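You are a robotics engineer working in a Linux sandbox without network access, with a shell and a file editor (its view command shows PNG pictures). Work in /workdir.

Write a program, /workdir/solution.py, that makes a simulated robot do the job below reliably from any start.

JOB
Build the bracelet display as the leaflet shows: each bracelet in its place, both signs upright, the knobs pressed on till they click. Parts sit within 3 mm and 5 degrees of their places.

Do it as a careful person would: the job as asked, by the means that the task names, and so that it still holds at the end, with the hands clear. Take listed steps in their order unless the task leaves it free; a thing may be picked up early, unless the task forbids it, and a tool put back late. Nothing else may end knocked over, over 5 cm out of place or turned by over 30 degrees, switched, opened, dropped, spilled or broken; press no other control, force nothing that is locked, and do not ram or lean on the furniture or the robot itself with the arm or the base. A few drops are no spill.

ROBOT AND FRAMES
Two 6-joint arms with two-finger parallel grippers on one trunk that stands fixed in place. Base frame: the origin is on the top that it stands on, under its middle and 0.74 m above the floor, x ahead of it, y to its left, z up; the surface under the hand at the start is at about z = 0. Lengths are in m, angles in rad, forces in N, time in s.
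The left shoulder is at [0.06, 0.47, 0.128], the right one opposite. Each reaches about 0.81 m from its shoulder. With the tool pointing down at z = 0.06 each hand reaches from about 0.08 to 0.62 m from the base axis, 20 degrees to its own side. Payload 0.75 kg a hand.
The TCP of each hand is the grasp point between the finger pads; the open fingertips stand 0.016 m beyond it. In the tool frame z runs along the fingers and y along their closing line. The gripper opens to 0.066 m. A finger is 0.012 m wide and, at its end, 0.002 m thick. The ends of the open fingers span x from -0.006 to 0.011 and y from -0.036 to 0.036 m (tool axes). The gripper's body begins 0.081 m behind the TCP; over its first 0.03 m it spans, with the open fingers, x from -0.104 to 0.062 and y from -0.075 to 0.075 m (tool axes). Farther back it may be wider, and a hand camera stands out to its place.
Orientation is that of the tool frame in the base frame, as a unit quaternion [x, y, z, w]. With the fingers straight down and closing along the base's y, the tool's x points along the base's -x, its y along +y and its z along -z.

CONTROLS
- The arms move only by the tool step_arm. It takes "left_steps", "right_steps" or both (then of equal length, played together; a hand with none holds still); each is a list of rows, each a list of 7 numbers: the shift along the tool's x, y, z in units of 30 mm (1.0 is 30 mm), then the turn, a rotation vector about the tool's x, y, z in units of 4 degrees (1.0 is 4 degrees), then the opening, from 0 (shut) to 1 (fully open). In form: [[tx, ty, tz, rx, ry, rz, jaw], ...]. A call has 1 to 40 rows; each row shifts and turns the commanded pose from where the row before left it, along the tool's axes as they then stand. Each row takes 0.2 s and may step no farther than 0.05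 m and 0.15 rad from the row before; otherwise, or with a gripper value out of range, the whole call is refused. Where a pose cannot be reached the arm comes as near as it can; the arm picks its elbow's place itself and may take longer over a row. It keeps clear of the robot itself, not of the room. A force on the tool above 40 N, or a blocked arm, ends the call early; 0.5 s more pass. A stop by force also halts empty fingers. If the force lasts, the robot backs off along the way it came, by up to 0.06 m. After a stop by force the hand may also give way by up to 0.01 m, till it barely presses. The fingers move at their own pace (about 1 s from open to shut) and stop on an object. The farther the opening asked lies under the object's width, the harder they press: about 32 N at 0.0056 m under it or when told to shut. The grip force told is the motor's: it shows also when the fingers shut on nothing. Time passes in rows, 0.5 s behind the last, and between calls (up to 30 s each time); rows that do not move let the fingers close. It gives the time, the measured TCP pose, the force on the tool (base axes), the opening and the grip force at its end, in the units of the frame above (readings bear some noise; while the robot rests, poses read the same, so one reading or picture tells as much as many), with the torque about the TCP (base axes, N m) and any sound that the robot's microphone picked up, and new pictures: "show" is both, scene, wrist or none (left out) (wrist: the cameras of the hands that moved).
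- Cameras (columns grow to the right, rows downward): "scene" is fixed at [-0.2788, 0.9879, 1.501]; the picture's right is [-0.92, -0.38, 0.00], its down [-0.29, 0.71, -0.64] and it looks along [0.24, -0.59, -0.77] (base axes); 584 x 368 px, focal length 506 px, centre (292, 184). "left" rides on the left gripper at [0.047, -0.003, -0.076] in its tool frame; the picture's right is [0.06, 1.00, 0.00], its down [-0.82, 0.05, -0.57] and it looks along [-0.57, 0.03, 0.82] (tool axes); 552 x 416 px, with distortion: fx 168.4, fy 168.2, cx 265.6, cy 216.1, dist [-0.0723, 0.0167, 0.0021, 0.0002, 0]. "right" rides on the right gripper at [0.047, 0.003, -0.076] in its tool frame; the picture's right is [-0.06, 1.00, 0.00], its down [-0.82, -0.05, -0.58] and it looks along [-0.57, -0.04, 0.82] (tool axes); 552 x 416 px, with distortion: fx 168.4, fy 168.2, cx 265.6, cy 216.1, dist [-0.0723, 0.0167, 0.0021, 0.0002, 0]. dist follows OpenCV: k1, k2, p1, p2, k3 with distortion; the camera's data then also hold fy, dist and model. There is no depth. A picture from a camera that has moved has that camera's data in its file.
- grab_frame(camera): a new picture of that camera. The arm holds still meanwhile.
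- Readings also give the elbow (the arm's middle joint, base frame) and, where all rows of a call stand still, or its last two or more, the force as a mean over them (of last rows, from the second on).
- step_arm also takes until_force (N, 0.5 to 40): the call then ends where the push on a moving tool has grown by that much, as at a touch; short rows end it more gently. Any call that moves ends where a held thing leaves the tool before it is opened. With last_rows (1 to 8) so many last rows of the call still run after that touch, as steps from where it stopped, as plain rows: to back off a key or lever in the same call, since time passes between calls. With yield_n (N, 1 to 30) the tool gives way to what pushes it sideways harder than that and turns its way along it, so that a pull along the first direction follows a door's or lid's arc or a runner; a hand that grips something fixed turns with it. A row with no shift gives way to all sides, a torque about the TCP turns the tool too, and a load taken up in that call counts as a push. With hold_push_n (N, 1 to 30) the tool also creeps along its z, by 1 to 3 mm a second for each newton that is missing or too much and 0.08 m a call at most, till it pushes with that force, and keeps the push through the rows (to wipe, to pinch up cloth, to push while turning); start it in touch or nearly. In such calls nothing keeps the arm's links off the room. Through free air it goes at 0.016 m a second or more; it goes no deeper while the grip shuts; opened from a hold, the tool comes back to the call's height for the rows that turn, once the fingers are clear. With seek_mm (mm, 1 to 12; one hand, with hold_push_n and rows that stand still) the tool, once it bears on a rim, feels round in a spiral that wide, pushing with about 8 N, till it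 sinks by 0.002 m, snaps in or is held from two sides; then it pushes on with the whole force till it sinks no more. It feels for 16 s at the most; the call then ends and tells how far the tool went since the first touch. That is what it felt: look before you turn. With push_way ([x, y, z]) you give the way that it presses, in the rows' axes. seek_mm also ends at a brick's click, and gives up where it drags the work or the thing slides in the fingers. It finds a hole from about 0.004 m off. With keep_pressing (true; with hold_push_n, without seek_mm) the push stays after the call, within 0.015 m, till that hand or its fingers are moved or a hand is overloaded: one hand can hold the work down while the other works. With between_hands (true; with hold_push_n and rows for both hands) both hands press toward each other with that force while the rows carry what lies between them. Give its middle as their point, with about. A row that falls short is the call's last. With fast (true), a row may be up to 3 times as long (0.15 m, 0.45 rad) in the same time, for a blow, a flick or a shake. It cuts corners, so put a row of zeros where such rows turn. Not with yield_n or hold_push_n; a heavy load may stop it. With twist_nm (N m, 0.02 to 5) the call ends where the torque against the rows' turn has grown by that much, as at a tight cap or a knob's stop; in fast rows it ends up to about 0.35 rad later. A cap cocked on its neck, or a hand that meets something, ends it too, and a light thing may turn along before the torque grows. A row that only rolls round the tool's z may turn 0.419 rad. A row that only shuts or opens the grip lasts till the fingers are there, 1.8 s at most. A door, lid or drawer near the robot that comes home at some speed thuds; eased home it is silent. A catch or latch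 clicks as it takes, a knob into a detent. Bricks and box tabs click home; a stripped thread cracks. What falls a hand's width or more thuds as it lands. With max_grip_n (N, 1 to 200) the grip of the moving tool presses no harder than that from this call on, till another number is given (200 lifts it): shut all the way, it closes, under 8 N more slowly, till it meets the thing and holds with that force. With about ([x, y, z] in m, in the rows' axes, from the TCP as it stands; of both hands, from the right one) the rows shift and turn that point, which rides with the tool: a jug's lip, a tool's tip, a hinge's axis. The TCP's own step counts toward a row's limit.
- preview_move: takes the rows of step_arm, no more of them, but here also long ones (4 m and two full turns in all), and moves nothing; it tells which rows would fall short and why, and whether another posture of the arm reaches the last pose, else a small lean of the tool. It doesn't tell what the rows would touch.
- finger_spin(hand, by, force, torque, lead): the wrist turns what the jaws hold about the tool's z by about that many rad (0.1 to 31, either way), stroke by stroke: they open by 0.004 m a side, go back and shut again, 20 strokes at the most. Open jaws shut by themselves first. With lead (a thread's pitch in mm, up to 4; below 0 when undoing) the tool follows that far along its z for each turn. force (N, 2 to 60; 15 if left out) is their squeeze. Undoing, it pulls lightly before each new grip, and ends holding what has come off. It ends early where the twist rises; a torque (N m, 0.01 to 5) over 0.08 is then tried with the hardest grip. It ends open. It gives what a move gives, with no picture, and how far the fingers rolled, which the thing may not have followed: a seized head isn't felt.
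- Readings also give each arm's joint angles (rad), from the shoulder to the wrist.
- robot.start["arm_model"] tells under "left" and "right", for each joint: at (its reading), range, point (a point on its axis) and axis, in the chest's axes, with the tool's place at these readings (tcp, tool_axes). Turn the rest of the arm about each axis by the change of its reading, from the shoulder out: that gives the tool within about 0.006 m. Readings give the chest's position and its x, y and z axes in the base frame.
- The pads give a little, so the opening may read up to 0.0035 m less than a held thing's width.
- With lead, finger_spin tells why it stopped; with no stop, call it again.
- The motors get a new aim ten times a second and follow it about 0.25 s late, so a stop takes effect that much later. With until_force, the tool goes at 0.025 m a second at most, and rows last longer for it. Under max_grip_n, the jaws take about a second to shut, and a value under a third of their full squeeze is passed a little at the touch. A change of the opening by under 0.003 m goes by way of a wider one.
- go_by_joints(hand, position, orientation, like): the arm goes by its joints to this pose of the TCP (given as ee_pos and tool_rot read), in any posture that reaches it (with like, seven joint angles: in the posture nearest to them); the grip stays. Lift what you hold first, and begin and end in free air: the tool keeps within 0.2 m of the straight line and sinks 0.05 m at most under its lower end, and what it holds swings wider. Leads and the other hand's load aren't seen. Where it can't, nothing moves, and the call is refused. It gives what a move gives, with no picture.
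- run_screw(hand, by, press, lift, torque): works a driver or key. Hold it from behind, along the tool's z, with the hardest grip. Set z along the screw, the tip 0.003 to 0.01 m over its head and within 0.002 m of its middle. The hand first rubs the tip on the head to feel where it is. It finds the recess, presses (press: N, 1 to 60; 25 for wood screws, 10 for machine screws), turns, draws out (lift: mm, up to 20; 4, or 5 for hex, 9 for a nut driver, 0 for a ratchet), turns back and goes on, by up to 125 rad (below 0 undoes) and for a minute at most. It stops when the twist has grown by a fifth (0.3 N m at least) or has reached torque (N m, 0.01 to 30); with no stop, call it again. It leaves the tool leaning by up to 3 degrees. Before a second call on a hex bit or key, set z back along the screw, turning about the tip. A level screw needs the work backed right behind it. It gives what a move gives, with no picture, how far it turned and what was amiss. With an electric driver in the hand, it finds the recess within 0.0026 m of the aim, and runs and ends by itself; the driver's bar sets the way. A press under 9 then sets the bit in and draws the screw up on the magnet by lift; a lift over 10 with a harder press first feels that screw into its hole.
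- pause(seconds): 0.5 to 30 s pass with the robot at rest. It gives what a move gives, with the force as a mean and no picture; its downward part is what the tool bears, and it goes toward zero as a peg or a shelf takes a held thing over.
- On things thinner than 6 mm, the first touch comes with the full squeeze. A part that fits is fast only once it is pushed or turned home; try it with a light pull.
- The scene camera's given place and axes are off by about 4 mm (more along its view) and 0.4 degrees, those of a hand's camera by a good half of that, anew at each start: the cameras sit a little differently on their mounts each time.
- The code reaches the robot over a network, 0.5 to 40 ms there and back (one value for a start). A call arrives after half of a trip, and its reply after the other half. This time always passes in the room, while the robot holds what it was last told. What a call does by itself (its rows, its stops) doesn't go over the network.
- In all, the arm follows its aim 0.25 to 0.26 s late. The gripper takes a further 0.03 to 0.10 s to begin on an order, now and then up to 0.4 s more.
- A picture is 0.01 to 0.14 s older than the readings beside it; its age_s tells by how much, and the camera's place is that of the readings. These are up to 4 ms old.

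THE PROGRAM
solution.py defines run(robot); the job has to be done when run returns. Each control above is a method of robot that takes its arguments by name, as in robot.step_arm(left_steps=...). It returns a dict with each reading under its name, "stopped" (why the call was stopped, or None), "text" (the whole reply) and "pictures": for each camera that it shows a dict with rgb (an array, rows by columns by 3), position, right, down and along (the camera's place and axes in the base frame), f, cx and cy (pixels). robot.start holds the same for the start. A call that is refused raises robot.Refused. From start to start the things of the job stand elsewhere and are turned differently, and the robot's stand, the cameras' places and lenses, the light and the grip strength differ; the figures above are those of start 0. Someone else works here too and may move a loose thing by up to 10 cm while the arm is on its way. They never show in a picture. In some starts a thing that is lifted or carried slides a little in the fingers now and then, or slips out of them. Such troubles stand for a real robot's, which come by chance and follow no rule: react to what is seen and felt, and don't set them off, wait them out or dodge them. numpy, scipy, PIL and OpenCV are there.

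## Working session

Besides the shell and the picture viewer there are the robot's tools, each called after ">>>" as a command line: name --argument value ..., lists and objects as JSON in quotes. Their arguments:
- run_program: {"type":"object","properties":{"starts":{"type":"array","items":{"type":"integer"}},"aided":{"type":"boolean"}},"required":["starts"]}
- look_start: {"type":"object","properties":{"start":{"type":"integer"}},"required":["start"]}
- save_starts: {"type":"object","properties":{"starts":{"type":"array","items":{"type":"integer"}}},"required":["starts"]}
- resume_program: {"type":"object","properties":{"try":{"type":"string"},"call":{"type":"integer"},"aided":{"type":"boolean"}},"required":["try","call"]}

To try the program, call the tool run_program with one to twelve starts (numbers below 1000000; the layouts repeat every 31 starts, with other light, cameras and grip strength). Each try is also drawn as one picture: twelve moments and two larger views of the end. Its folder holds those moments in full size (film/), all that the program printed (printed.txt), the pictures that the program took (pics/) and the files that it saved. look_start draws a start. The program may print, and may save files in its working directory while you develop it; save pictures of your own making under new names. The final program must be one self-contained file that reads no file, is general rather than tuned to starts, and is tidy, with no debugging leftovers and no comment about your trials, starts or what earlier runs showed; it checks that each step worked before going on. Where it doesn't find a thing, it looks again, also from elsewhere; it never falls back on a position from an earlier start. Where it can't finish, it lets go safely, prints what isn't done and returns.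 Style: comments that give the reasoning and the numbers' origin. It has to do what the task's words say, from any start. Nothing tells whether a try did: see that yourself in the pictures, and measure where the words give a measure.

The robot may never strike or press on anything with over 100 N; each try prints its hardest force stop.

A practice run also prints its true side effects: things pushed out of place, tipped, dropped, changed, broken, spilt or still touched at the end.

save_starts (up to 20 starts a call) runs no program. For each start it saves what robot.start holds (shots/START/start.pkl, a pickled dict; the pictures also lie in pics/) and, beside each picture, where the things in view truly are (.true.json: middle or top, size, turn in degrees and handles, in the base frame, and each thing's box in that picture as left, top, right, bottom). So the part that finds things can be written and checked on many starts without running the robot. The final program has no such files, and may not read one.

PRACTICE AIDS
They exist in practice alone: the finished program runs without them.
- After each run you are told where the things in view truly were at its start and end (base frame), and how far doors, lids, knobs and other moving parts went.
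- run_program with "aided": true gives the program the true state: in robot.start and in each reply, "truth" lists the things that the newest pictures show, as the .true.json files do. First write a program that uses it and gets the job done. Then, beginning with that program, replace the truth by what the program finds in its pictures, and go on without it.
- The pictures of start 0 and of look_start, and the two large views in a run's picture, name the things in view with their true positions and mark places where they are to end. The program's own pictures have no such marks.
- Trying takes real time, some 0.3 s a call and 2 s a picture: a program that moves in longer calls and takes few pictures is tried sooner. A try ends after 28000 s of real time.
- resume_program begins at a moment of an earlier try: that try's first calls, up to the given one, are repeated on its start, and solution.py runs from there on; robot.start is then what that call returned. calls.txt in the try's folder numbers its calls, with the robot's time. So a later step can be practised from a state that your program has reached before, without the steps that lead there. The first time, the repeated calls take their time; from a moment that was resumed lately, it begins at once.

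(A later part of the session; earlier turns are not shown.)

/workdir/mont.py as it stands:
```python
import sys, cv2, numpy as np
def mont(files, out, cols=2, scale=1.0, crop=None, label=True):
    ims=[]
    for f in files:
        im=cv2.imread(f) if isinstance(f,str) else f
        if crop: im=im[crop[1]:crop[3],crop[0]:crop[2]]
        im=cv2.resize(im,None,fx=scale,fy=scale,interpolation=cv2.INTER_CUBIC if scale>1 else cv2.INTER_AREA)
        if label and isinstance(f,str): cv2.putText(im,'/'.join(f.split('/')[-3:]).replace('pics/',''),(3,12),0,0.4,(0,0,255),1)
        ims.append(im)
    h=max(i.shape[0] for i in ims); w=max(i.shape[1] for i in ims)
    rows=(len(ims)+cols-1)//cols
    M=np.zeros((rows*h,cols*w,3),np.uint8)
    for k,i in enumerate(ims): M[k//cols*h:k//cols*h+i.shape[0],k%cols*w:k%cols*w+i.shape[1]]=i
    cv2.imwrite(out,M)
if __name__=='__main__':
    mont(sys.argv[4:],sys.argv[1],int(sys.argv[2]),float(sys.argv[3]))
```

View /workdir/tmp/a.png

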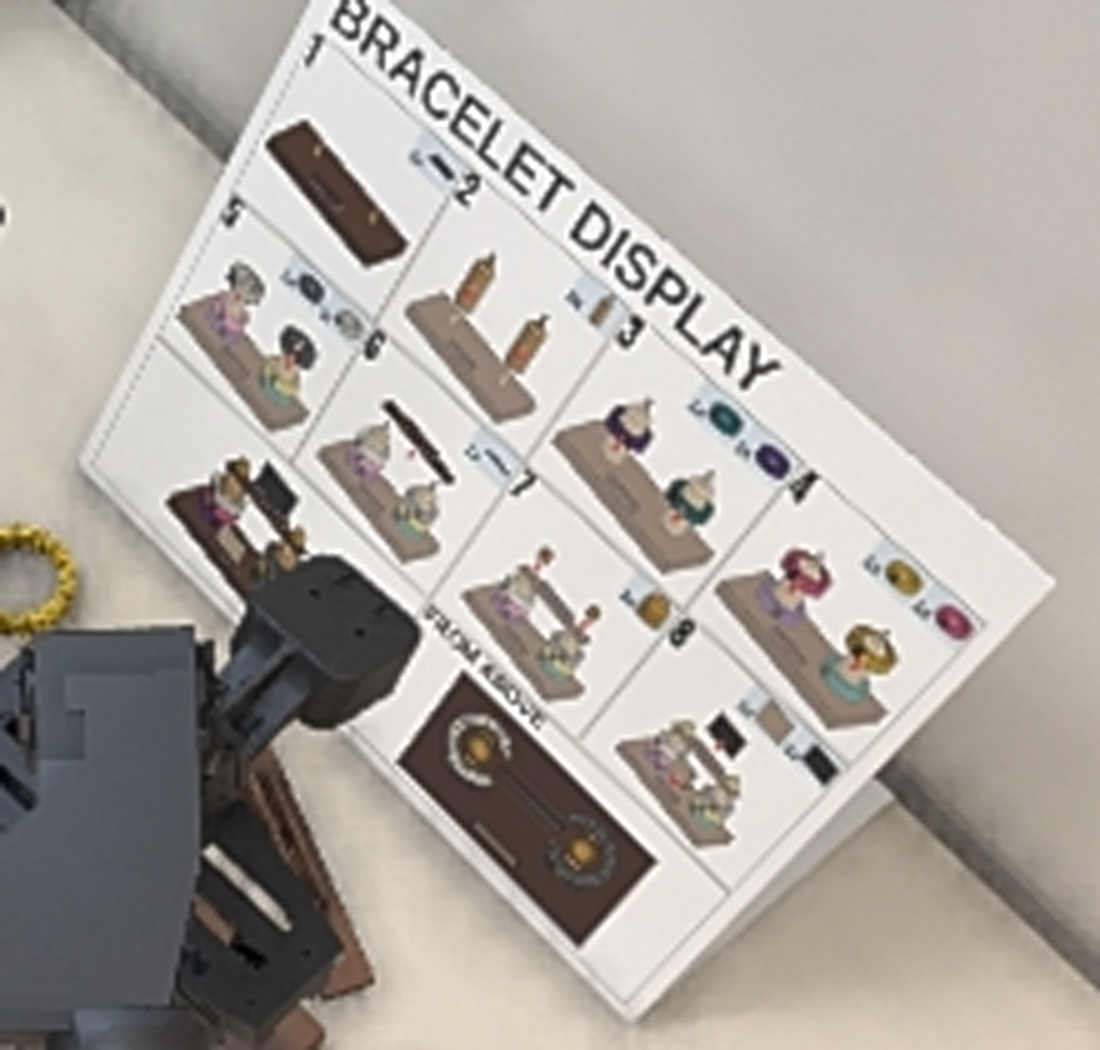

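View /workdir/tmp/b.png

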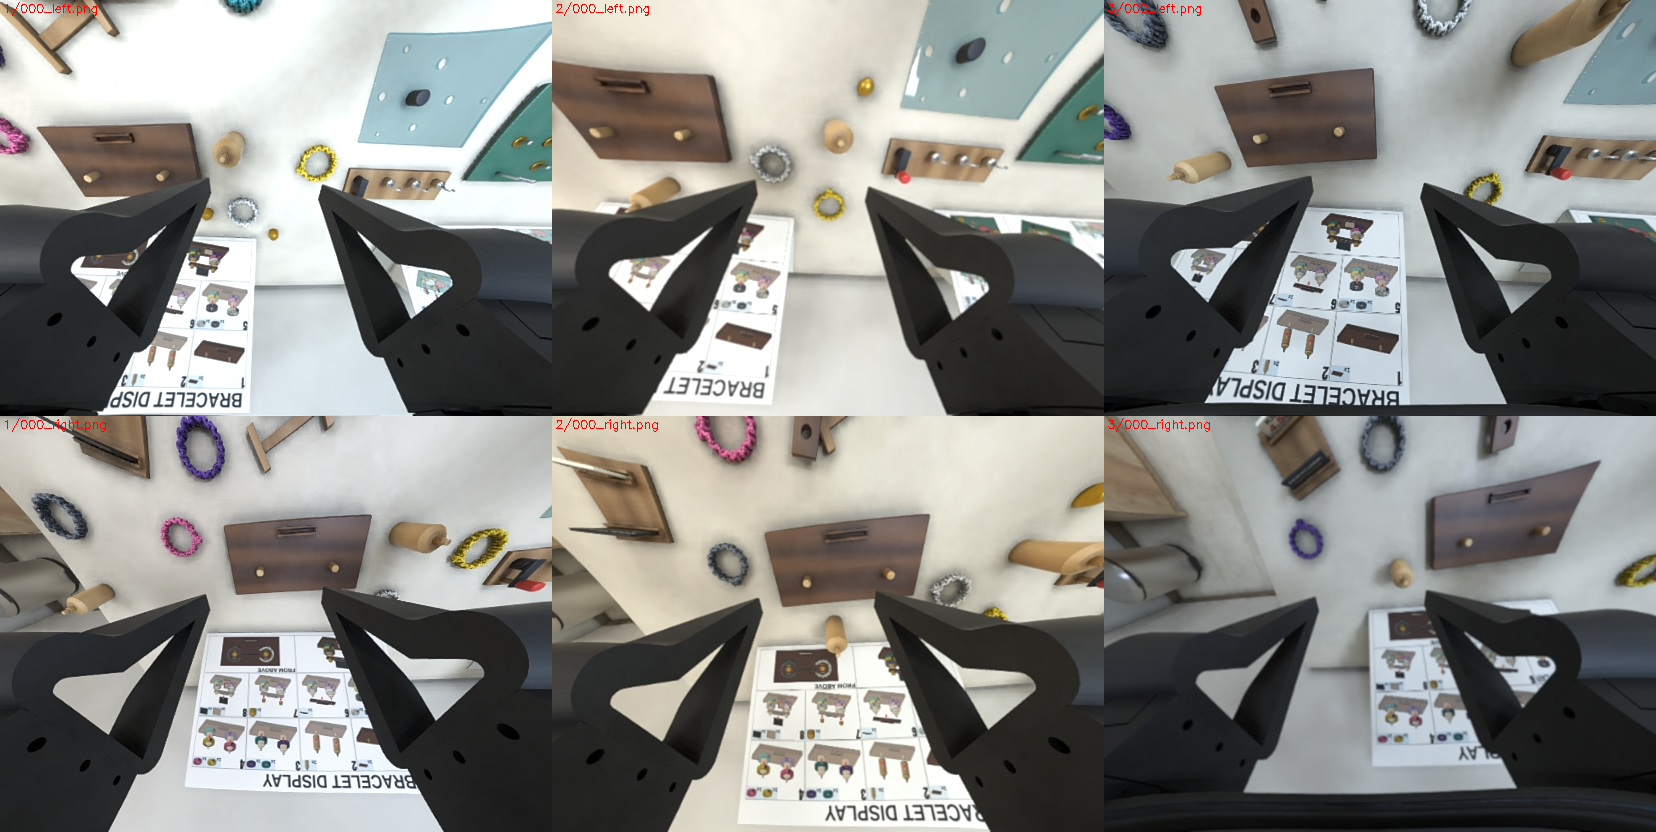

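View /workdir/runs/003_start1/pics/000_scene.png

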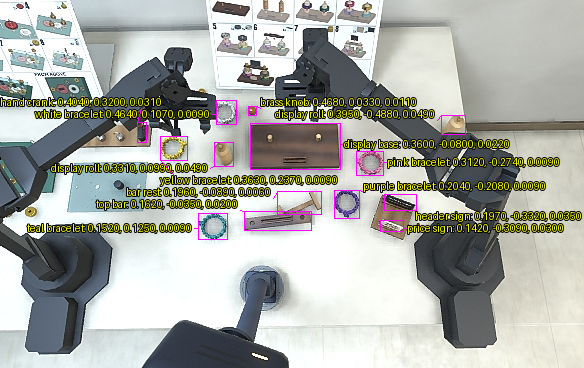

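```bash
cd /workdir; cat > solution.py <<'E'
import numpy as np, os, sys, time, pickle, json
from scipy.spatial.transform import Rotation as Rot
DOWN=np.array([[-1.,0,0],[0,1,0],[0,0,-1]])
def ori(yaw=0,pitch=0):
    return Rot.from_euler('z',yaw,degrees=True).as_matrix()@Rot.from_euler('y',-pitch,degrees=True).as_matrix()@DOWN
class Arm:
    def __init__(s,robot,side):
        s.r=robot; s.side=side; s.read(robot.start); s.cp=s.p.copy(); s.cR=s.R.copy(); s.jaw=1.
    def read(s,r):
        s.last=r; s.p=np.array(r[s.side+'_ee_pos']); s.R=Rot.from_quat(r[s.side+'_tool_rot']).as_matrix()
    def rows(s,p,R,jaw,step=0.04,ang=0.13):
        rv=Rot.from_matrix(s.cR.T@R).as_rotvec(); d=np.array(p)-s.cp
        n=max(1,int(np.ceil(max(np.linalg.norm(d)/step,np.linalg.norm(rv)/ang))))
        out=[]; Rc=s.cR
        for i in range(n):
            out.append([float(x) for x in (*(Rc.T@d/n/0.03),*(np.degrees(rv/n)/4),jaw)]); Rc=Rc@Rot.from_rotvec(rv/n).as_matrix()
        return out
    def go(s,p,R,jaw=None,show=None,**k):
        if jaw is not None: s.jaw=jaw
        rows=s.rows(p,R,s.jaw)
        if show: k['show']=show
        r=s.r.step_arm(**{s.side+'_steps':rows},**k); s.cp=np.array(p,float); s.cR=R; s.read(r)
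        print(s.side,'cmd',np.round(p,4),'err mm',np.round((s.p-s.cp)*1e3,1),'rot',np.round(np.degrees(Rot.from_matrix(s.R@R.T).as_rotvec()),2),'F',r[s.side+'_contact_force'],'t',r['t'],r['stopped'])
        return r
def run(robot):
    print(os.getcwd(),os.listdir('.'),sys.path, os.cpu_count())
    print([a for a in dir(robot) if not a.startswith('__')])
    print(robot.start.keys())
    L=Arm(robot,'left'); R=Arm(robot,'right')
    L.go([0.25,0.3,0.25],ori(0))
    r=R.go([0.40,-0.08,0.25],ori(0,20),show='wrist')
    print(r['text']); print(r.keys()); print(r.get('truth'))
    r=robot.grab_frame(camera='right'); print(r.keys(), r['text'])
    for y in (-0.17,-0.08,0.01):
        for x,z in ((0.52,0.24),(0.52,0.19)):
            R.go([x,y,z],ori(0,35)); robot.grab_frame(camera='right')
    R.go([0.40,-0.08,0.2],ori(0,0))
    R.go([0.40,-0.08,0.10],ori(0,0),show='both')
    R.go([0.36,-0.08,0.08],ori(0,-20),show='wrist')
    R.go([0.22,-0.10,0.15],ori(0,0))
    R.go([0.24,-0.10,0.07],ori(0,0),show='wrist')
    R.go([0.22,-0.10,0.07],ori(0,-20),show='wrist')
    R.go([0.22,-0.10,0.15],ori(0,0))
    R.go([0.30,-0.3,0.15],ori(-30,0),show='wrist')
    R.go([0.26,-0.37,0.10],ori(-30,0),show='wrist')
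    R.go([0.38,-0.27,0.10],ori(0,0),show='wrist')
    R.go([0.37,-0.27,0.04],ori(0,0),show='wrist')
    R.go([0.37,-0.27,0.13],ori(0,0))
    R.go([0.45,-0.207,0.13],ori(0,0),show='wrist')
    R.go([0.48,-0.207,0.13],ori(0,0),show='wrist')
    L.go([0.25,0.022,0.15],ori(0),show='wrist')
    L.go([0.245,0.022,0.04],ori(0),show='wrist')
    L.go([0.25,0.022,0.15],ori(0),show='wrist')
    robot.grab_frame(camera='scene')
E
```

```text
(no output)
```

>>> run_program --starts '[0]' --aided true

```text
start 0: the program ran to its end; ended at 31 s after 33 calls; force stops 0; side effects: none; picture: runs/004_start0/film.png
truly, at the start (base frame, m): display base middle [0.36, -0.08, 0.022], turned -90.0 degrees; display roll middle [0.28, 0.149, 0.049], turned 65.0 degrees; display roll middle [0.48, -0.207, 0.049], turned -15.0 degrees; purple bracelet middle [0.018, -0.137, 0.009], turned -16.0 degrees; teal bracelet middle [0.471, 0.236, 0.009], turned -14.0 degrees; pink bracelet middle [0.482, -0.449, 0.009], turned 26.0 degrees; yellow bracelet middle [0.455, 0.115, 0.009], turned -117.0 degrees; white bracelet middle [0.174, 0.138, 0.009], turned -90.0 degrees; grey bracelet middle [0.36, -0.272, 0.009], turned 23.0 degrees; top bar middle [0.2, -0.119, 0.019], turned 149.0 degrees; header sign middle [0.211, -0.382, 0.035], turned -115.0 degrees; price sign middle [0.156, -0.357, 0.03], turned -115.0 degrees; brass knob middle [0.354, 0.223, 0.011], turned -119.0 degrees; brass knob middle [0.237, 0.022, 0.011], turned 61.0 degrees; bar rest middle [0.193, -0.1, 0.006], turned -78.0 degrees; hand crank middle [0.404, 0.32, 0.031], turned -180.0 degrees
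truly, at the end (base frame, m): display base middle [0.36, -0.08, 0.022], turned -90.0 degrees; display roll middle [0.28, 0.149, 0.049], turned 65.0 degrees; display roll middle [0.48, -0.207, 0.049], turned -15.0 degrees; purple bracelet middle [0.018, -0.137, 0.009], turned -16.0 degrees; teal bracelet middle [0.471, 0.236, 0.009], turned -14.0 degrees; pink bracelet middle [0.482, -0.449, 0.009], turned 26.0 degrees; yellow bracelet middle [0.455, 0.115, 0.009], turned -117.0 degrees; white bracelet middle [0.174, 0.138, 0.009], turned -90.0 degrees; grey bracelet middle [0.358, -0.272, 0.009], turned 22.0 degrees; top bar middle [0.2, -0.119, 0.019], turned 149.0 degrees; header sign middle [0.211, -0.382, 0.035], turned -115.0 degrees; price sign middle [0.156, -0.357, 0.03], turned -115.0 degrees; brass knob middle [0.354, 0.223, 0.011], turned -119.0 degrees; brass knob middle [0.237, 0.022, 0.011], turned 61.0 degrees; bar rest middle [0.193, -0.1, 0.006], turned -78.0 degrees; leaflet middle [0.617, -0.034, 0.133], turned -90.0 degrees
.17] F [13.8, 12.8, 5.8] t 4.5 None
right cmd [ 0.52 -0.17  0.19] err mm [ 0.6  3.1 -7.8] rot [-0.55  1.03 -0.17] F [10.0, 9.3, 3.5] t 5.4 None
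right cmd [ 0.52 -0.08  0.24] err mm [ 0.5 -3.2  1.3] rot [ 0.07 -0.02 -0.22] F [-13.9, -15.0, -8.4] t 6.6 None
right cmd [ 0.52 -0.08  0.19] err mm [  2.4   0.6 -17.7] rot [-1.31  1.39 -0.05] F [14.9, 17.5, 4.2] t 7.6 None
right cmd [0.52 0.01 0.24] err mm [  1.9 -51.6 -26.5] rot [-0.04 -0.17 -0.25] F [-5.1, -7.2, -1.1] t 8.6 None
right cmd [0.52 0.01 0.19] err mm [  1.6 -50.3 -48.9] rot [-1.6   1.5  -0.26] F [18.5, 21.9, 2.4] t 9.6 None
right cmd [ 0.4  -0.08  0.2 ] err mm [  5.1 -45.8 -36.4] rot [-0.92  0.23  0.  ] F [12.0, 12.9, 2.1] t 11.2 None
right cmd [ 0.4  -0.08  0.1 ] err mm [  3.2 -48.2 -16.5] rot [ 0.46 -0.69  0.  ] F [2.3, 2.4, 4.6] t 12.3 None
right cmd [ 0.36 -0.08  0.08] err mm [  0.6 -48.6 -23.7] rot [-0.09 -0.66  0.13] F [-12.1, -10.7, -0.8] t 13.4 None
right cmd [ 0.22 -0.1   0.15] err mm [  2.1 -46.8 -30.1] rot [-1.03  0.11 -0.23] F [5.4, 10.3, 1.7] t 14.9 None
right cmd [ 0.24 -0.1   0.07] err mm [  3.  -46.9 -20.7] rot [ 0.57 -0.8  -0.23] F [1.0, 2.9, 5.0] t 16.0 None
right cmd [ 0.22 -0.1   0.07] err mm [  2.5 -50.4 -24.7] rot [ 0.25 -0.77  0.07] F [-7.3, -8.9, -0.3] t 17.2 None
right cmd [ 0.22 -0.1   0.15] err mm [  2.  -51.4 -36.2] rot [-1.15  0.69 -0.23] F [0.9, 0.2, -6.1] t 18.3 None
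right cmd [ 0.3  -0.3   0.15] err mm [  2.4 -46.7 -27.9] rot [-0.02  0.36  0.45] F [9.6, 4.9, 0.8] t 20.0 None
right cmd [ 0.26 -0.37  0.1 ] err mm [  1.9 -46.9 -26.2] rot [0.26 0.52 0.2 ] F [9.6, 3.4, 0.7] t 21.3 None
right cmd [ 0.38 -0.27  0.1 ] err mm [ -2.8 -50.1 -25.9] rot [ 0.57 -0.23 -0.69] F [-8.3, -4.8, -2.2] t 22.8 None
right cmd [ 0.37 -0.27  0.04] err mm [  6.3 -46.4  -9.6] rot [ 1.37 -1.49  0.11] F [-2.2, -3.8, 30.6] t 23.8 None
right cmd [ 0.37 -0.27  0.13] err mm [ -1.2 -49.  -36.8] rot [ 0.    1.26 -0.23] F [-1.3, -0.2, -7.4] t 24.9 None
right cmd [ 0.45  -0.207  0.13 ] err mm [ -0.9 -49.9 -24.9] rot [ 0.57 -0.11 -0.11] F [-11.6, -6.6, -1.9] t 26.1 None
right cmd [ 0.48  -0.207  0.13 ] err mm [ -0.8 -46.7 -24.8] rot [ 0.57  0.   -0.11] F [-13.2, -6.1, -2.8] t 26.8 None
left cmd [0.25  0.022 0.15 ] err mm [-0.4  5.2  3. ] rot [-0.23 -0.23  0.11] F [-6.5, 14.2, -4.4] t 28.9 None
left cmd [0.245 0.022 0.04 ] err mm [ 1.1 -0.3  8. ] rot [-0.57 -0.46  0.11] F [1.2, -2.8, 4.3] t 30.1 None
left cmd [0.25  0.022 0.15 ] err mm [ -3.    1.1 -16.6] rot [1.72 0.46 0.23] F [-1.0, 1.1, -5.8] t 31.2 None
```

```bash
cd /workdir; head -c 6000 runs/004_start0/printed.txt; ls -R runs/004_start0 | head -120; cat runs/004_start0/calls.txt | head -20
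```

```text
['Refused', '_answer', '_n', 'start']
dict_keys(['stopped', 'text', 't', 'left_ee_pos', 'left_tool_rot', 'left_contact_force', 'left_ft_torque', 'left_grip_width', 'left_gripper_force', 'left_joint angles', 'left_elbow', 'right_ee_pos', 'right_tool_rot', 'right_contact_force', 'right_ft_torque', 'right_grip_width', 'right_gripper_force', 'right_joint angles', 'right_elbow', 'chest position', 'chest axes', 'truth', 'pictures', 'arm_model'])
left cmd [0.25 0.3  0.25] err mm [ 2.7 -2.9 -0.8] rot [0.23 0.34 0.23] F [6.4, -5.6, 5.6] t 1.8 None
right cmd [ 0.4  -0.08  0.25] err mm [-2.6 -2.8  3.4] rot [ 0.13  0.19 -0.09] F [-9.4, -14.0, -8.6] t 3.1 None
t: 3.1
left_ee_pos: [0.2519, 0.2988, 0.2487]
left_tool_rot: [-0.002, 1.0, 0.001, -0.003]
left_contact_force: [5.8, -7.8, 6.1]
left_ft_torque: [0.27, 0.21, 0.0]
left_grip_width: 0.0657
left_gripper_force: 0.0
left_joint angles: [0.726, -0.332, 0.0, 1.845, 0.003, 1.634, 0.73]
left_elbow: [0.0286, 0.4967, 0.4303]
right_ee_pos: [0.3974, -0.0828, 0.2534]
right_tool_rot: [0.001, 0.985, 0.001, 0.172]
right_contact_force: [-9.4, -14.0, -8.6]
right_ft_torque: [0.1, 0.02, 0.05]
right_grip_width: 0.066
right_gripper_force: 0.0
right_joint angles: [0.962, 0.429, 0.0, 0.922, -0.281, 1.587, 0.929]
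right_elbow: [0.1629, -0.3212, 0.3761]
right joints allow a turn about the tool's z of: [2.094, -3.84]
chest position: [-0.0001, 0.0001, 0.1278]
chest axes: [[1.0, 0.0, 0.0], [0.0, 1.0, 0.0], [0.0, 0.0, 1.0]]
dict_keys(['stopped', 'text', 't', 'left_ee_pos', 'left_tool_rot', 'left_contact_force', 'left_ft_torque', 'left_grip_width', 'left_gripper_force', 'left_joint angles', 'left_elbow', 'right_ee_pos', 'right_tool_rot', 'right_contact_force', 'right_ft_torque', 'right_grip_width', 'right_gripper_force', 'right_joint angles', 'right_elbow', "right joints allow a turn about the tool's z of", 'chest position', 'chest axes', 'truth', 'pictures'])
[{'name': 'display base', 'centre': [0.36, -0.08, 0.022], 'size': [0.23, 0.12, 0.044], 'yaw': -90.0, 'tilt': 0, 'foot_top_z': [0.0, 0.044]}, {'name': 'display roll', 'centre': [0.28, 0.149, 0.049], 'size': [0.036, 0.036, 0.097], 'yaw': 65.0, 'tilt': 0, 'foot_top_z': [0.0, 0.097]}, {'name': 'display roll', 'centre': [0.48, -0.207, 0.049], 'size': [0.036, 0.036, 0.097], 'yaw': -15.0, 'tilt': 0, 'foot_top_z': [0.0, 0.097]}, {'name': 'purple bracelet', 'centre': [0.018, -0.137, 0.009], 'size': [0.07, 0.064, 0.018], 'yaw': -16.0, 'tilt': 0, 'foot_top_z': [0.0, 0.018]}, {'name': 'teal bracelet', 'centre': [0.471, 0.236, 0.009], 'size': [0.07, 0.064, 0.018], 'yaw': -14.0, 'tilt': 0, 'foot_top_z': [0.0, 0.018]}, {'name': 'pink bracelet', 'centre': [0.482, -0.449, 0.009], 'size': [0.07, 0.064, 0.018], 'yaw': 26.0, 'tilt': 0, 'foot_top_z': [0.0, 0.018]}, {'name': 'yellow bracelet', 'centre': [0.455, 0.115, 0.009], 'size': [0.07, 0.064, 0.018], 'yaw': -117.0, 'tilt': 0, 'foot_top_z': [0.0, 0.018]}, {'name': 'white bracelet', 'centre': [0.174, 0.138, 0.009], 'size': [0.07, 0.064, 0.018], 'yaw': -90.0, 'tilt': 0, 'foot_top_z': [0.0, 0.018]}, {'name':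 'grey bracelet', 'centre': [0.36, -0.272, 0.009], 'size': [0.07, 0.064, 0.018], 'yaw': 23.0, 'tilt': 0, 'foot_top_z': [0.0, 0.018]}, {'name': 'top bar', 'centre': [0.2, -0.119, 0.019], 'size': [0.164, 0.028, 0.019], 'yaw': 149.0, 'tilt': 8, 'foot_top_z': [0.0, 0.037]}, {'name': 'header sign', 'centre': [0.211, -0.382, 0.035], 'size': [0.07, 0.003, 0.05], 'yaw': -115.0, 'tilt': 0, 'foot_top_z': [0.01, 0.06]}, {'name': 'price sign', 'centre': [0.156, -0.357, 0.03], 'size': [0.05, 0.003, 0.04], 'yaw': -115.0, 'tilt': 0, 'foot_top_z': [0.01, 0.05]}, {'name': 'brass knob', 'centre': [0.354, 0.223, 0.011], 'size': [0.022, 0.022, 0.021], 'yaw': -119.0, 'tilt': 0, 'foot_top_z': [0.0, 0.021]}, {'name': 'brass knob', 'centre': [0.237, 0.022, 0.011], 'size': [0.022, 0.022, 0.021], 'yaw': 61.0, 'tilt': 0, 'foot_top_z': [0.0, 0.021]}, {'name': 'cover plate', 'centre': [0.26, 0.397, 0.013], 'size': [0.19, 0.132, 0.025], 'yaw': -90.0, 'tilt': 0, 'foot_top_z': [0.0, 0.025]}, {'name': 'hand crank', 'centre': [0.404, 0.32, 0.031], 'size': [0.046, 0.018, 0.046], 'yaw': -180.0, 'tilt': 0, 'foot_top_z': [0.008, 0.054]}]
dict_keys(['stopped', 'text', 'taken', 'truth', 'pictures']) taken
right cmd [ 0.52 -0.17  0.24] err mm [ -0.3   4.9 -12.7] rot [-0.91  1.76 -0.17] F [13.8, 12.8, 5.8] t 4.5 None
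right cmd [ 0.52 -0.17  0.19] err mm [ 0.6  3.1 -7.8] rot [-0.55  1.03 -0.17] F [10.0, 9.3, 3.5] t 5.4 None
right cmd [ 0.52 -0.08  0.24] err mm [ 0.5 -3.2  1.3] rot [ 0.07 -0.02 -0.22] F [-13.9, -15.0, -8.4] t 6.6 None
right cmd [ 0.52 -0.08  0.19] err mm [  2.4   0.6 -17.7] rot [-1.31  1.39 -0.05] F [14.9, 17.5, 4.2] t 7.6 None
right cmd [0.52 0.01 0.24] err mm [  1.9 -51.6 -26.5] rot [-0.04 -0.17 -0.25] F [-5.1, -7.2, -1.1] t 8.6 None
right cmd [0.52 0.01 0.19] err mm [  1.6 -50.3 -48.9] rot [-1.6   1.5  -0.26] F [18.5, 21.9, 2.4] t 9.6 None
right cmd [ 0.4  -0.08  0.2 ] err mm [  5.1 -45.8 -36.4] rot [-0.92  0.23  0.  ] F [12.0, 12.9, 2.1] t 11.2 None
right cmd [ 0.4  -0.08  0.1 ] err mm [  3.2 -48.2 -16.5] rot [ 0.46 -0.69  0.  ] F [2.3, 2.4, 4.6] t 12.3 None
right cmd [ 0.36 -0.08  0.08] err mm [  0.6 -48.6 -23.7] rot [-0.09 -0.66  0.13] F [-12.1, -10.7, -0.8] t 13.4 None
right cmd [ 0.22 -0.1   0.15] err mm [  2.1 -46.8 -30.1] rot [-1.03  0.11 -0.23] F [5.4, 10.3, 1.7] t 14.9 None
right cmd [ 0.24 -0.1   0.07] err mm [  3.  -46.9 -20.7] rot [ 0.57 -0.8  -0.23] F [1.0, 2.9, 5.0] t 16.0 None
right cmd [ 0.22 -0.1   0.07] err mm [  2.5 -50.4 -24.7] rot [ 0.25 -runs/004_start0:
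calls.txt
film
film.png
pics
printed.txt
solution.py

runs/004_start0/film:
00_0s.png
01_5s.png
02_5s.png
03_11s.png
04_12s.png
05_18s.png
06_18s.png
07_24s.png
08_29s.png
09_31s.png
10_31s.png
11_31s.png

runs/004_start0/pics:
000_left.json
000_left.png
000_right.json
000_right.png
000_scene.json
000_scene.png
002_right.json
002_right.png
003_right.json
003_right.png
005_right.json
005_right.png
008_right.json
008_right.png
010_right.json
010_right.png
012_right.json
012_right.png
014_right.json
014_right.png
016_right.json
016_right.png
019_right.json
019_right.png
019_scene.json
019_scene.png
020_right.json
020_right.png
022_right.json
022_right.png
023_right.json
023_right.png
026_right.json
026_right.png
027_right.json
027_right.png
028_right.json
028_right.png
029_right.json
029_right.png
032_right.json
032_right.png
033_right.json
033_right.png
034_left.json
034_left.png
036_left.json
036_left.png
037_left.json
037_left.png
038_scene.json
038_scene.png
1 1.8 s step_arm
2 3.1 s step_arm
3 3.1 s grab_frame
4 4.5 s step_arm
5 4.5 s grab_frame
6 5.4 s step_arm
7 5.5 s grab_frame
8 6.6 s step_arm
9 6.6 s grab_frame
10 7.6 s step_arm
11 7.6 s grab_frame
12 8.6 s step_arm
13 8.6 s grab_frame
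14 9.6 s step_arm
15 9.6 s grab_frame
16 11.2 s step_arm
17 12.3 s step_arm
18 13.4 s step_arm
19 14.9 s step_arm
20 16.0 s step_arm
```

View /workdir/runs/004_start0/film.png

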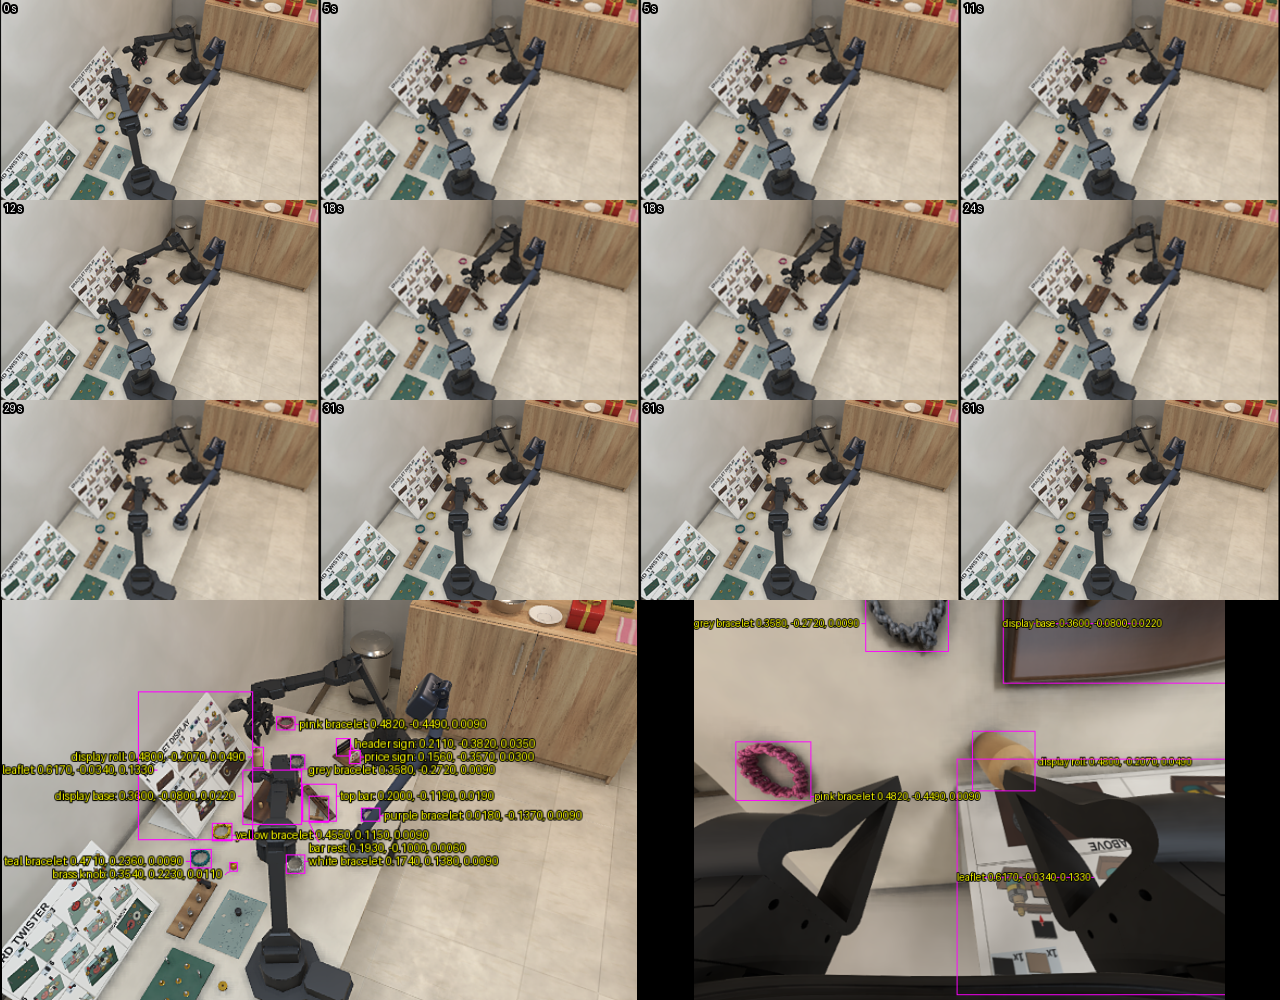

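```bash
cd /workdir; python3 - <<'E'
import cv2
from mont import mont
P='runs/004_start0/pics/'
mont([cv2.imread(P+f'{k:03d}_right.png')[::-1,::-1].copy() for k in (5,8,10,12)],'tmp/a.png',2,1.7)
mont([P+f'{k:03d}_right.png' for k in (19,20,22,23,26,27,28,29,32)]+[P+f'{k:03d}_left.png' for k in (34,36)],'tmp/b.png',3,1)
E
```

```text
(no output)
```

View /workdir/tmp/a.png

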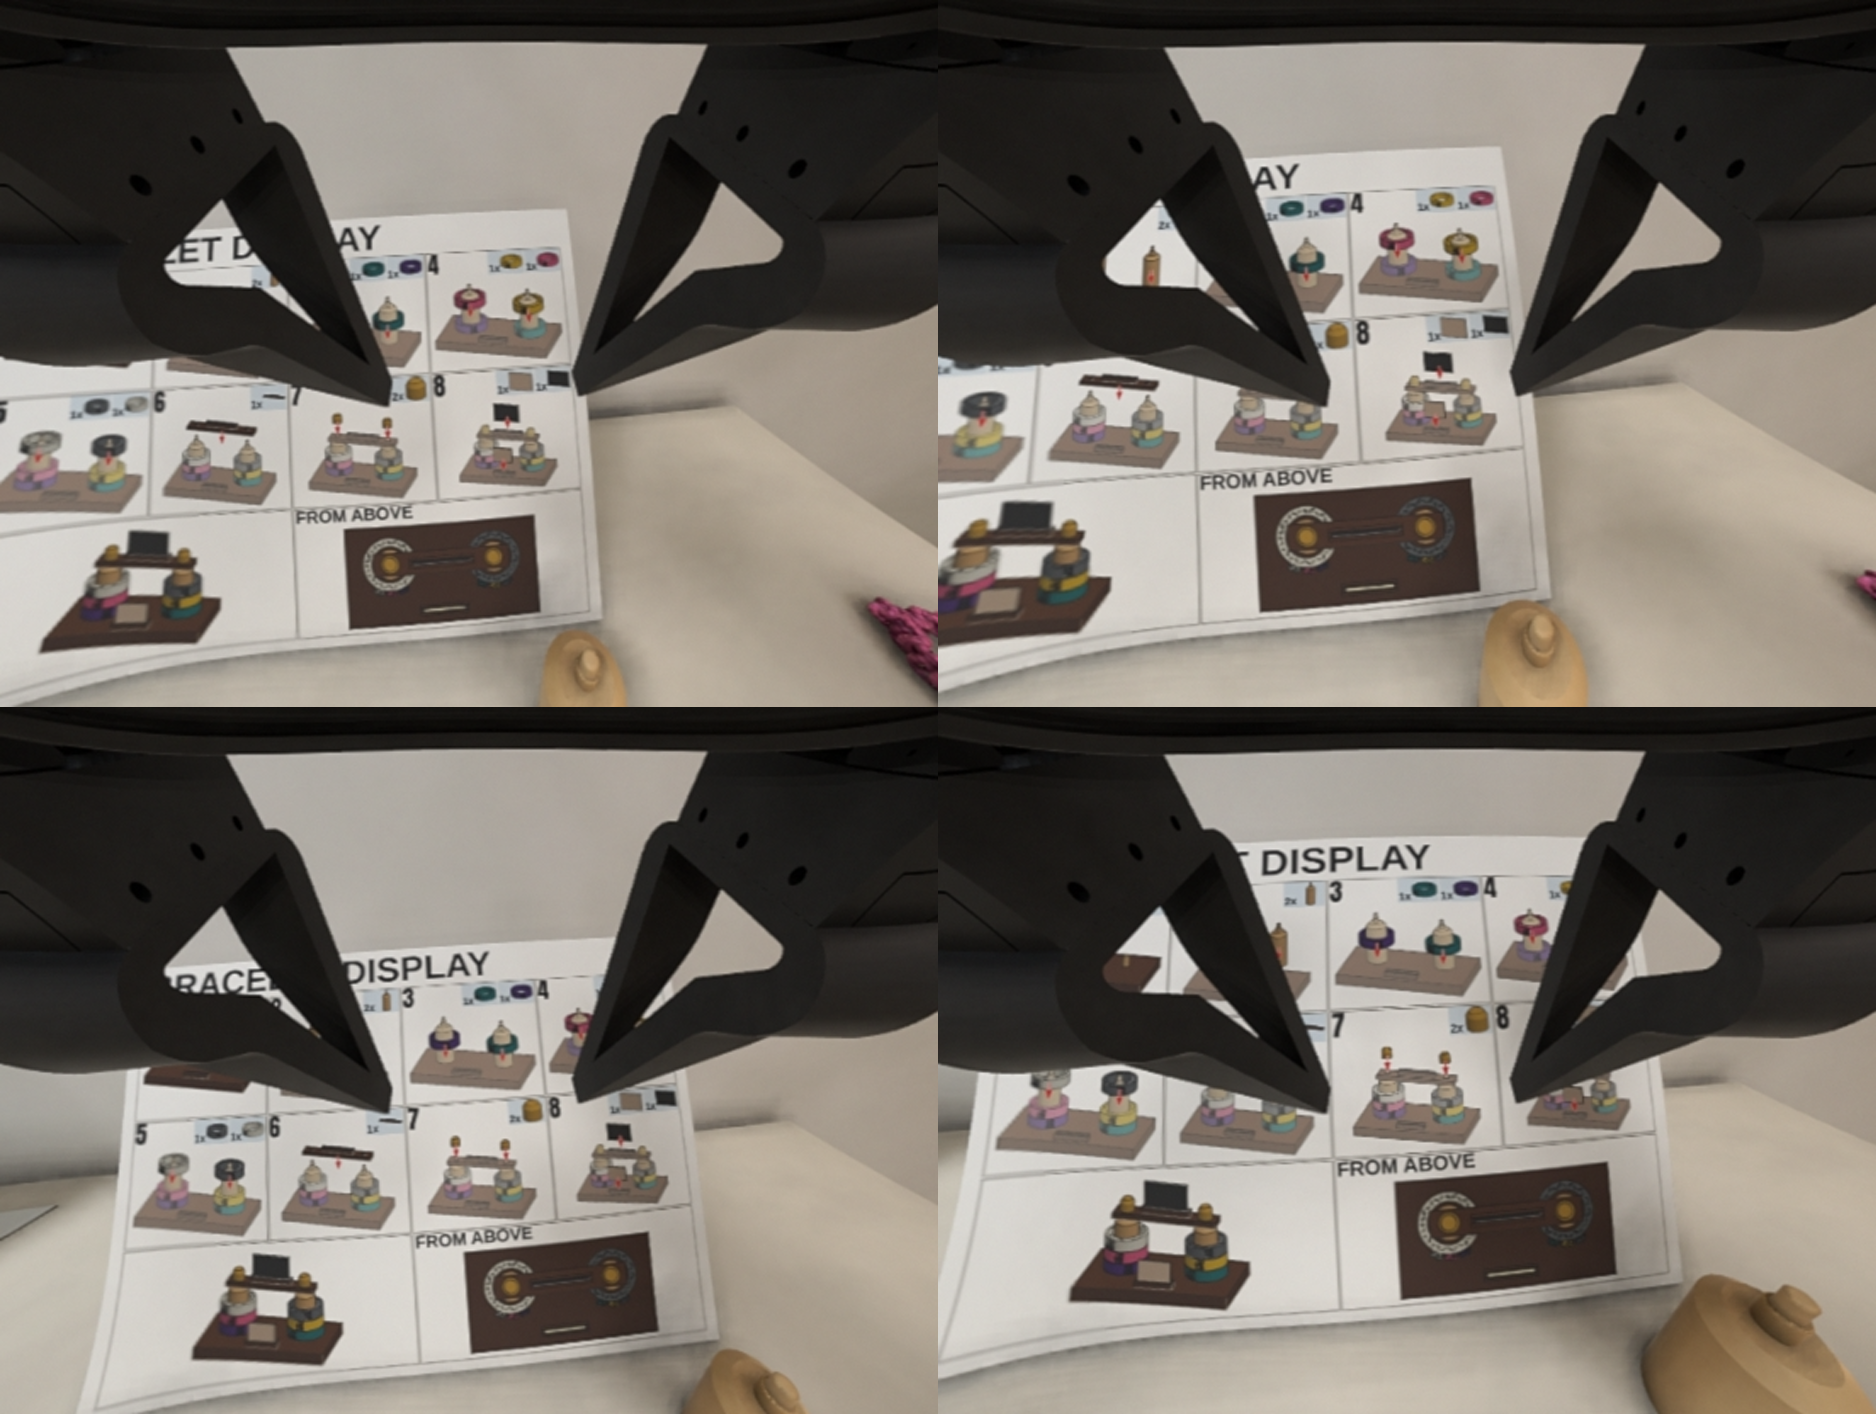

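View /workdir/tmp/b.png

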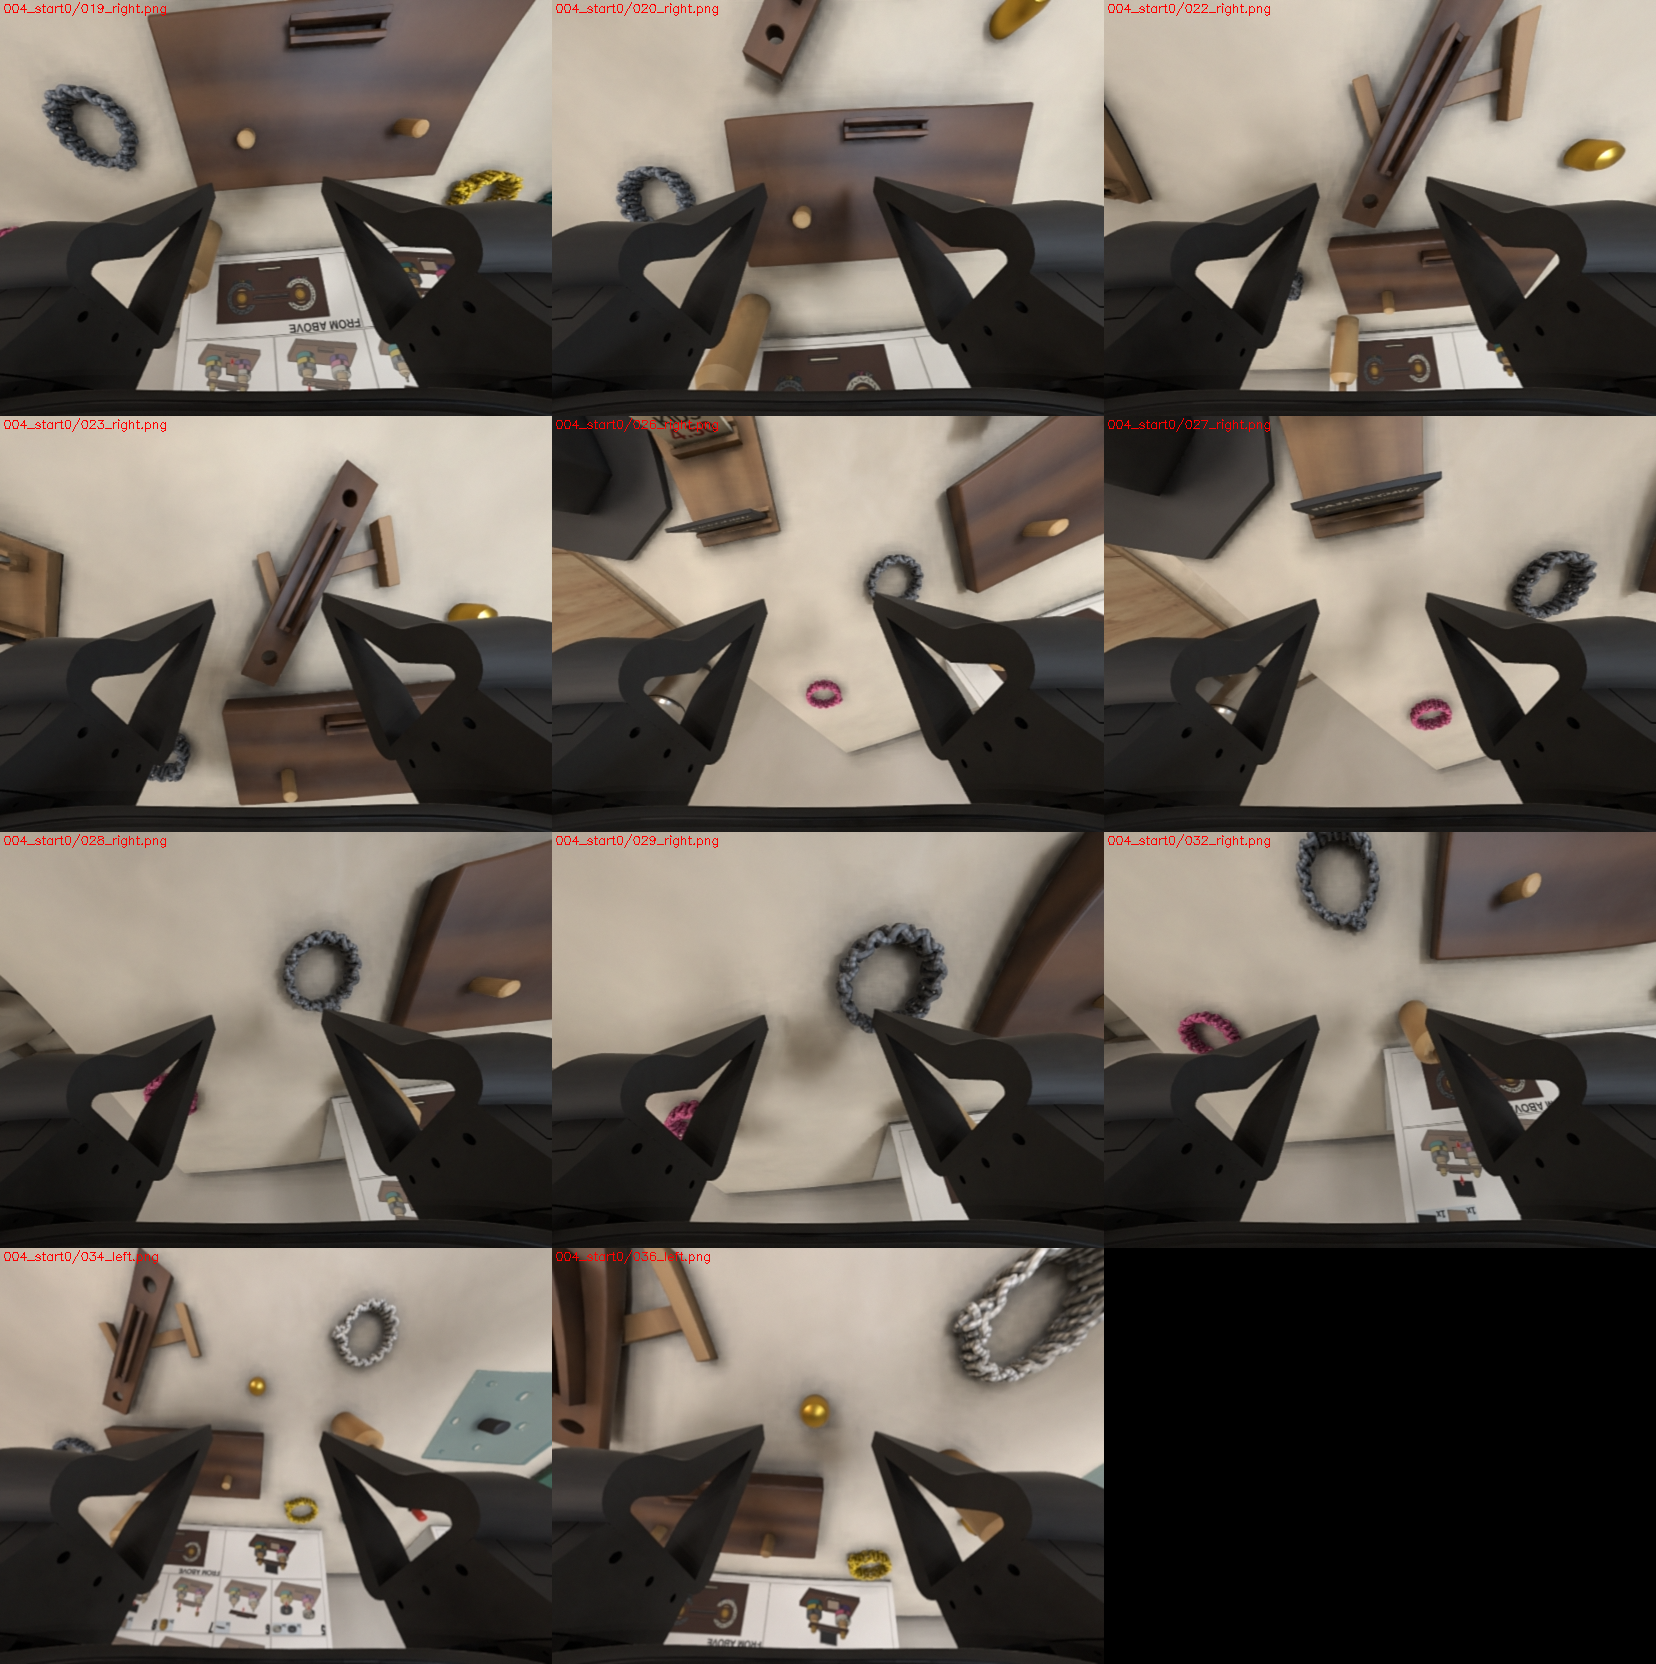

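```bash
cd /workdir; python3 - <<'E'
import cv2
from mont import mont
ims=[]
for s in range(31):
    im=cv2.imread(f'shots/{s}/pics/000_right.png')[190:416,170:400][::-1,::-1].copy()
    cv2.putText(im,str(s),(3,14),0,0.5,(0,0,255),1); ims.append(im)
mont(ims,'tmp/a.png',8,1.05)
mont([f'shots/{s}/pics/000_scene.png' for s in range(9,31)],'tmp/b.png',4,0.85)
E
```

```text
(no output)
```

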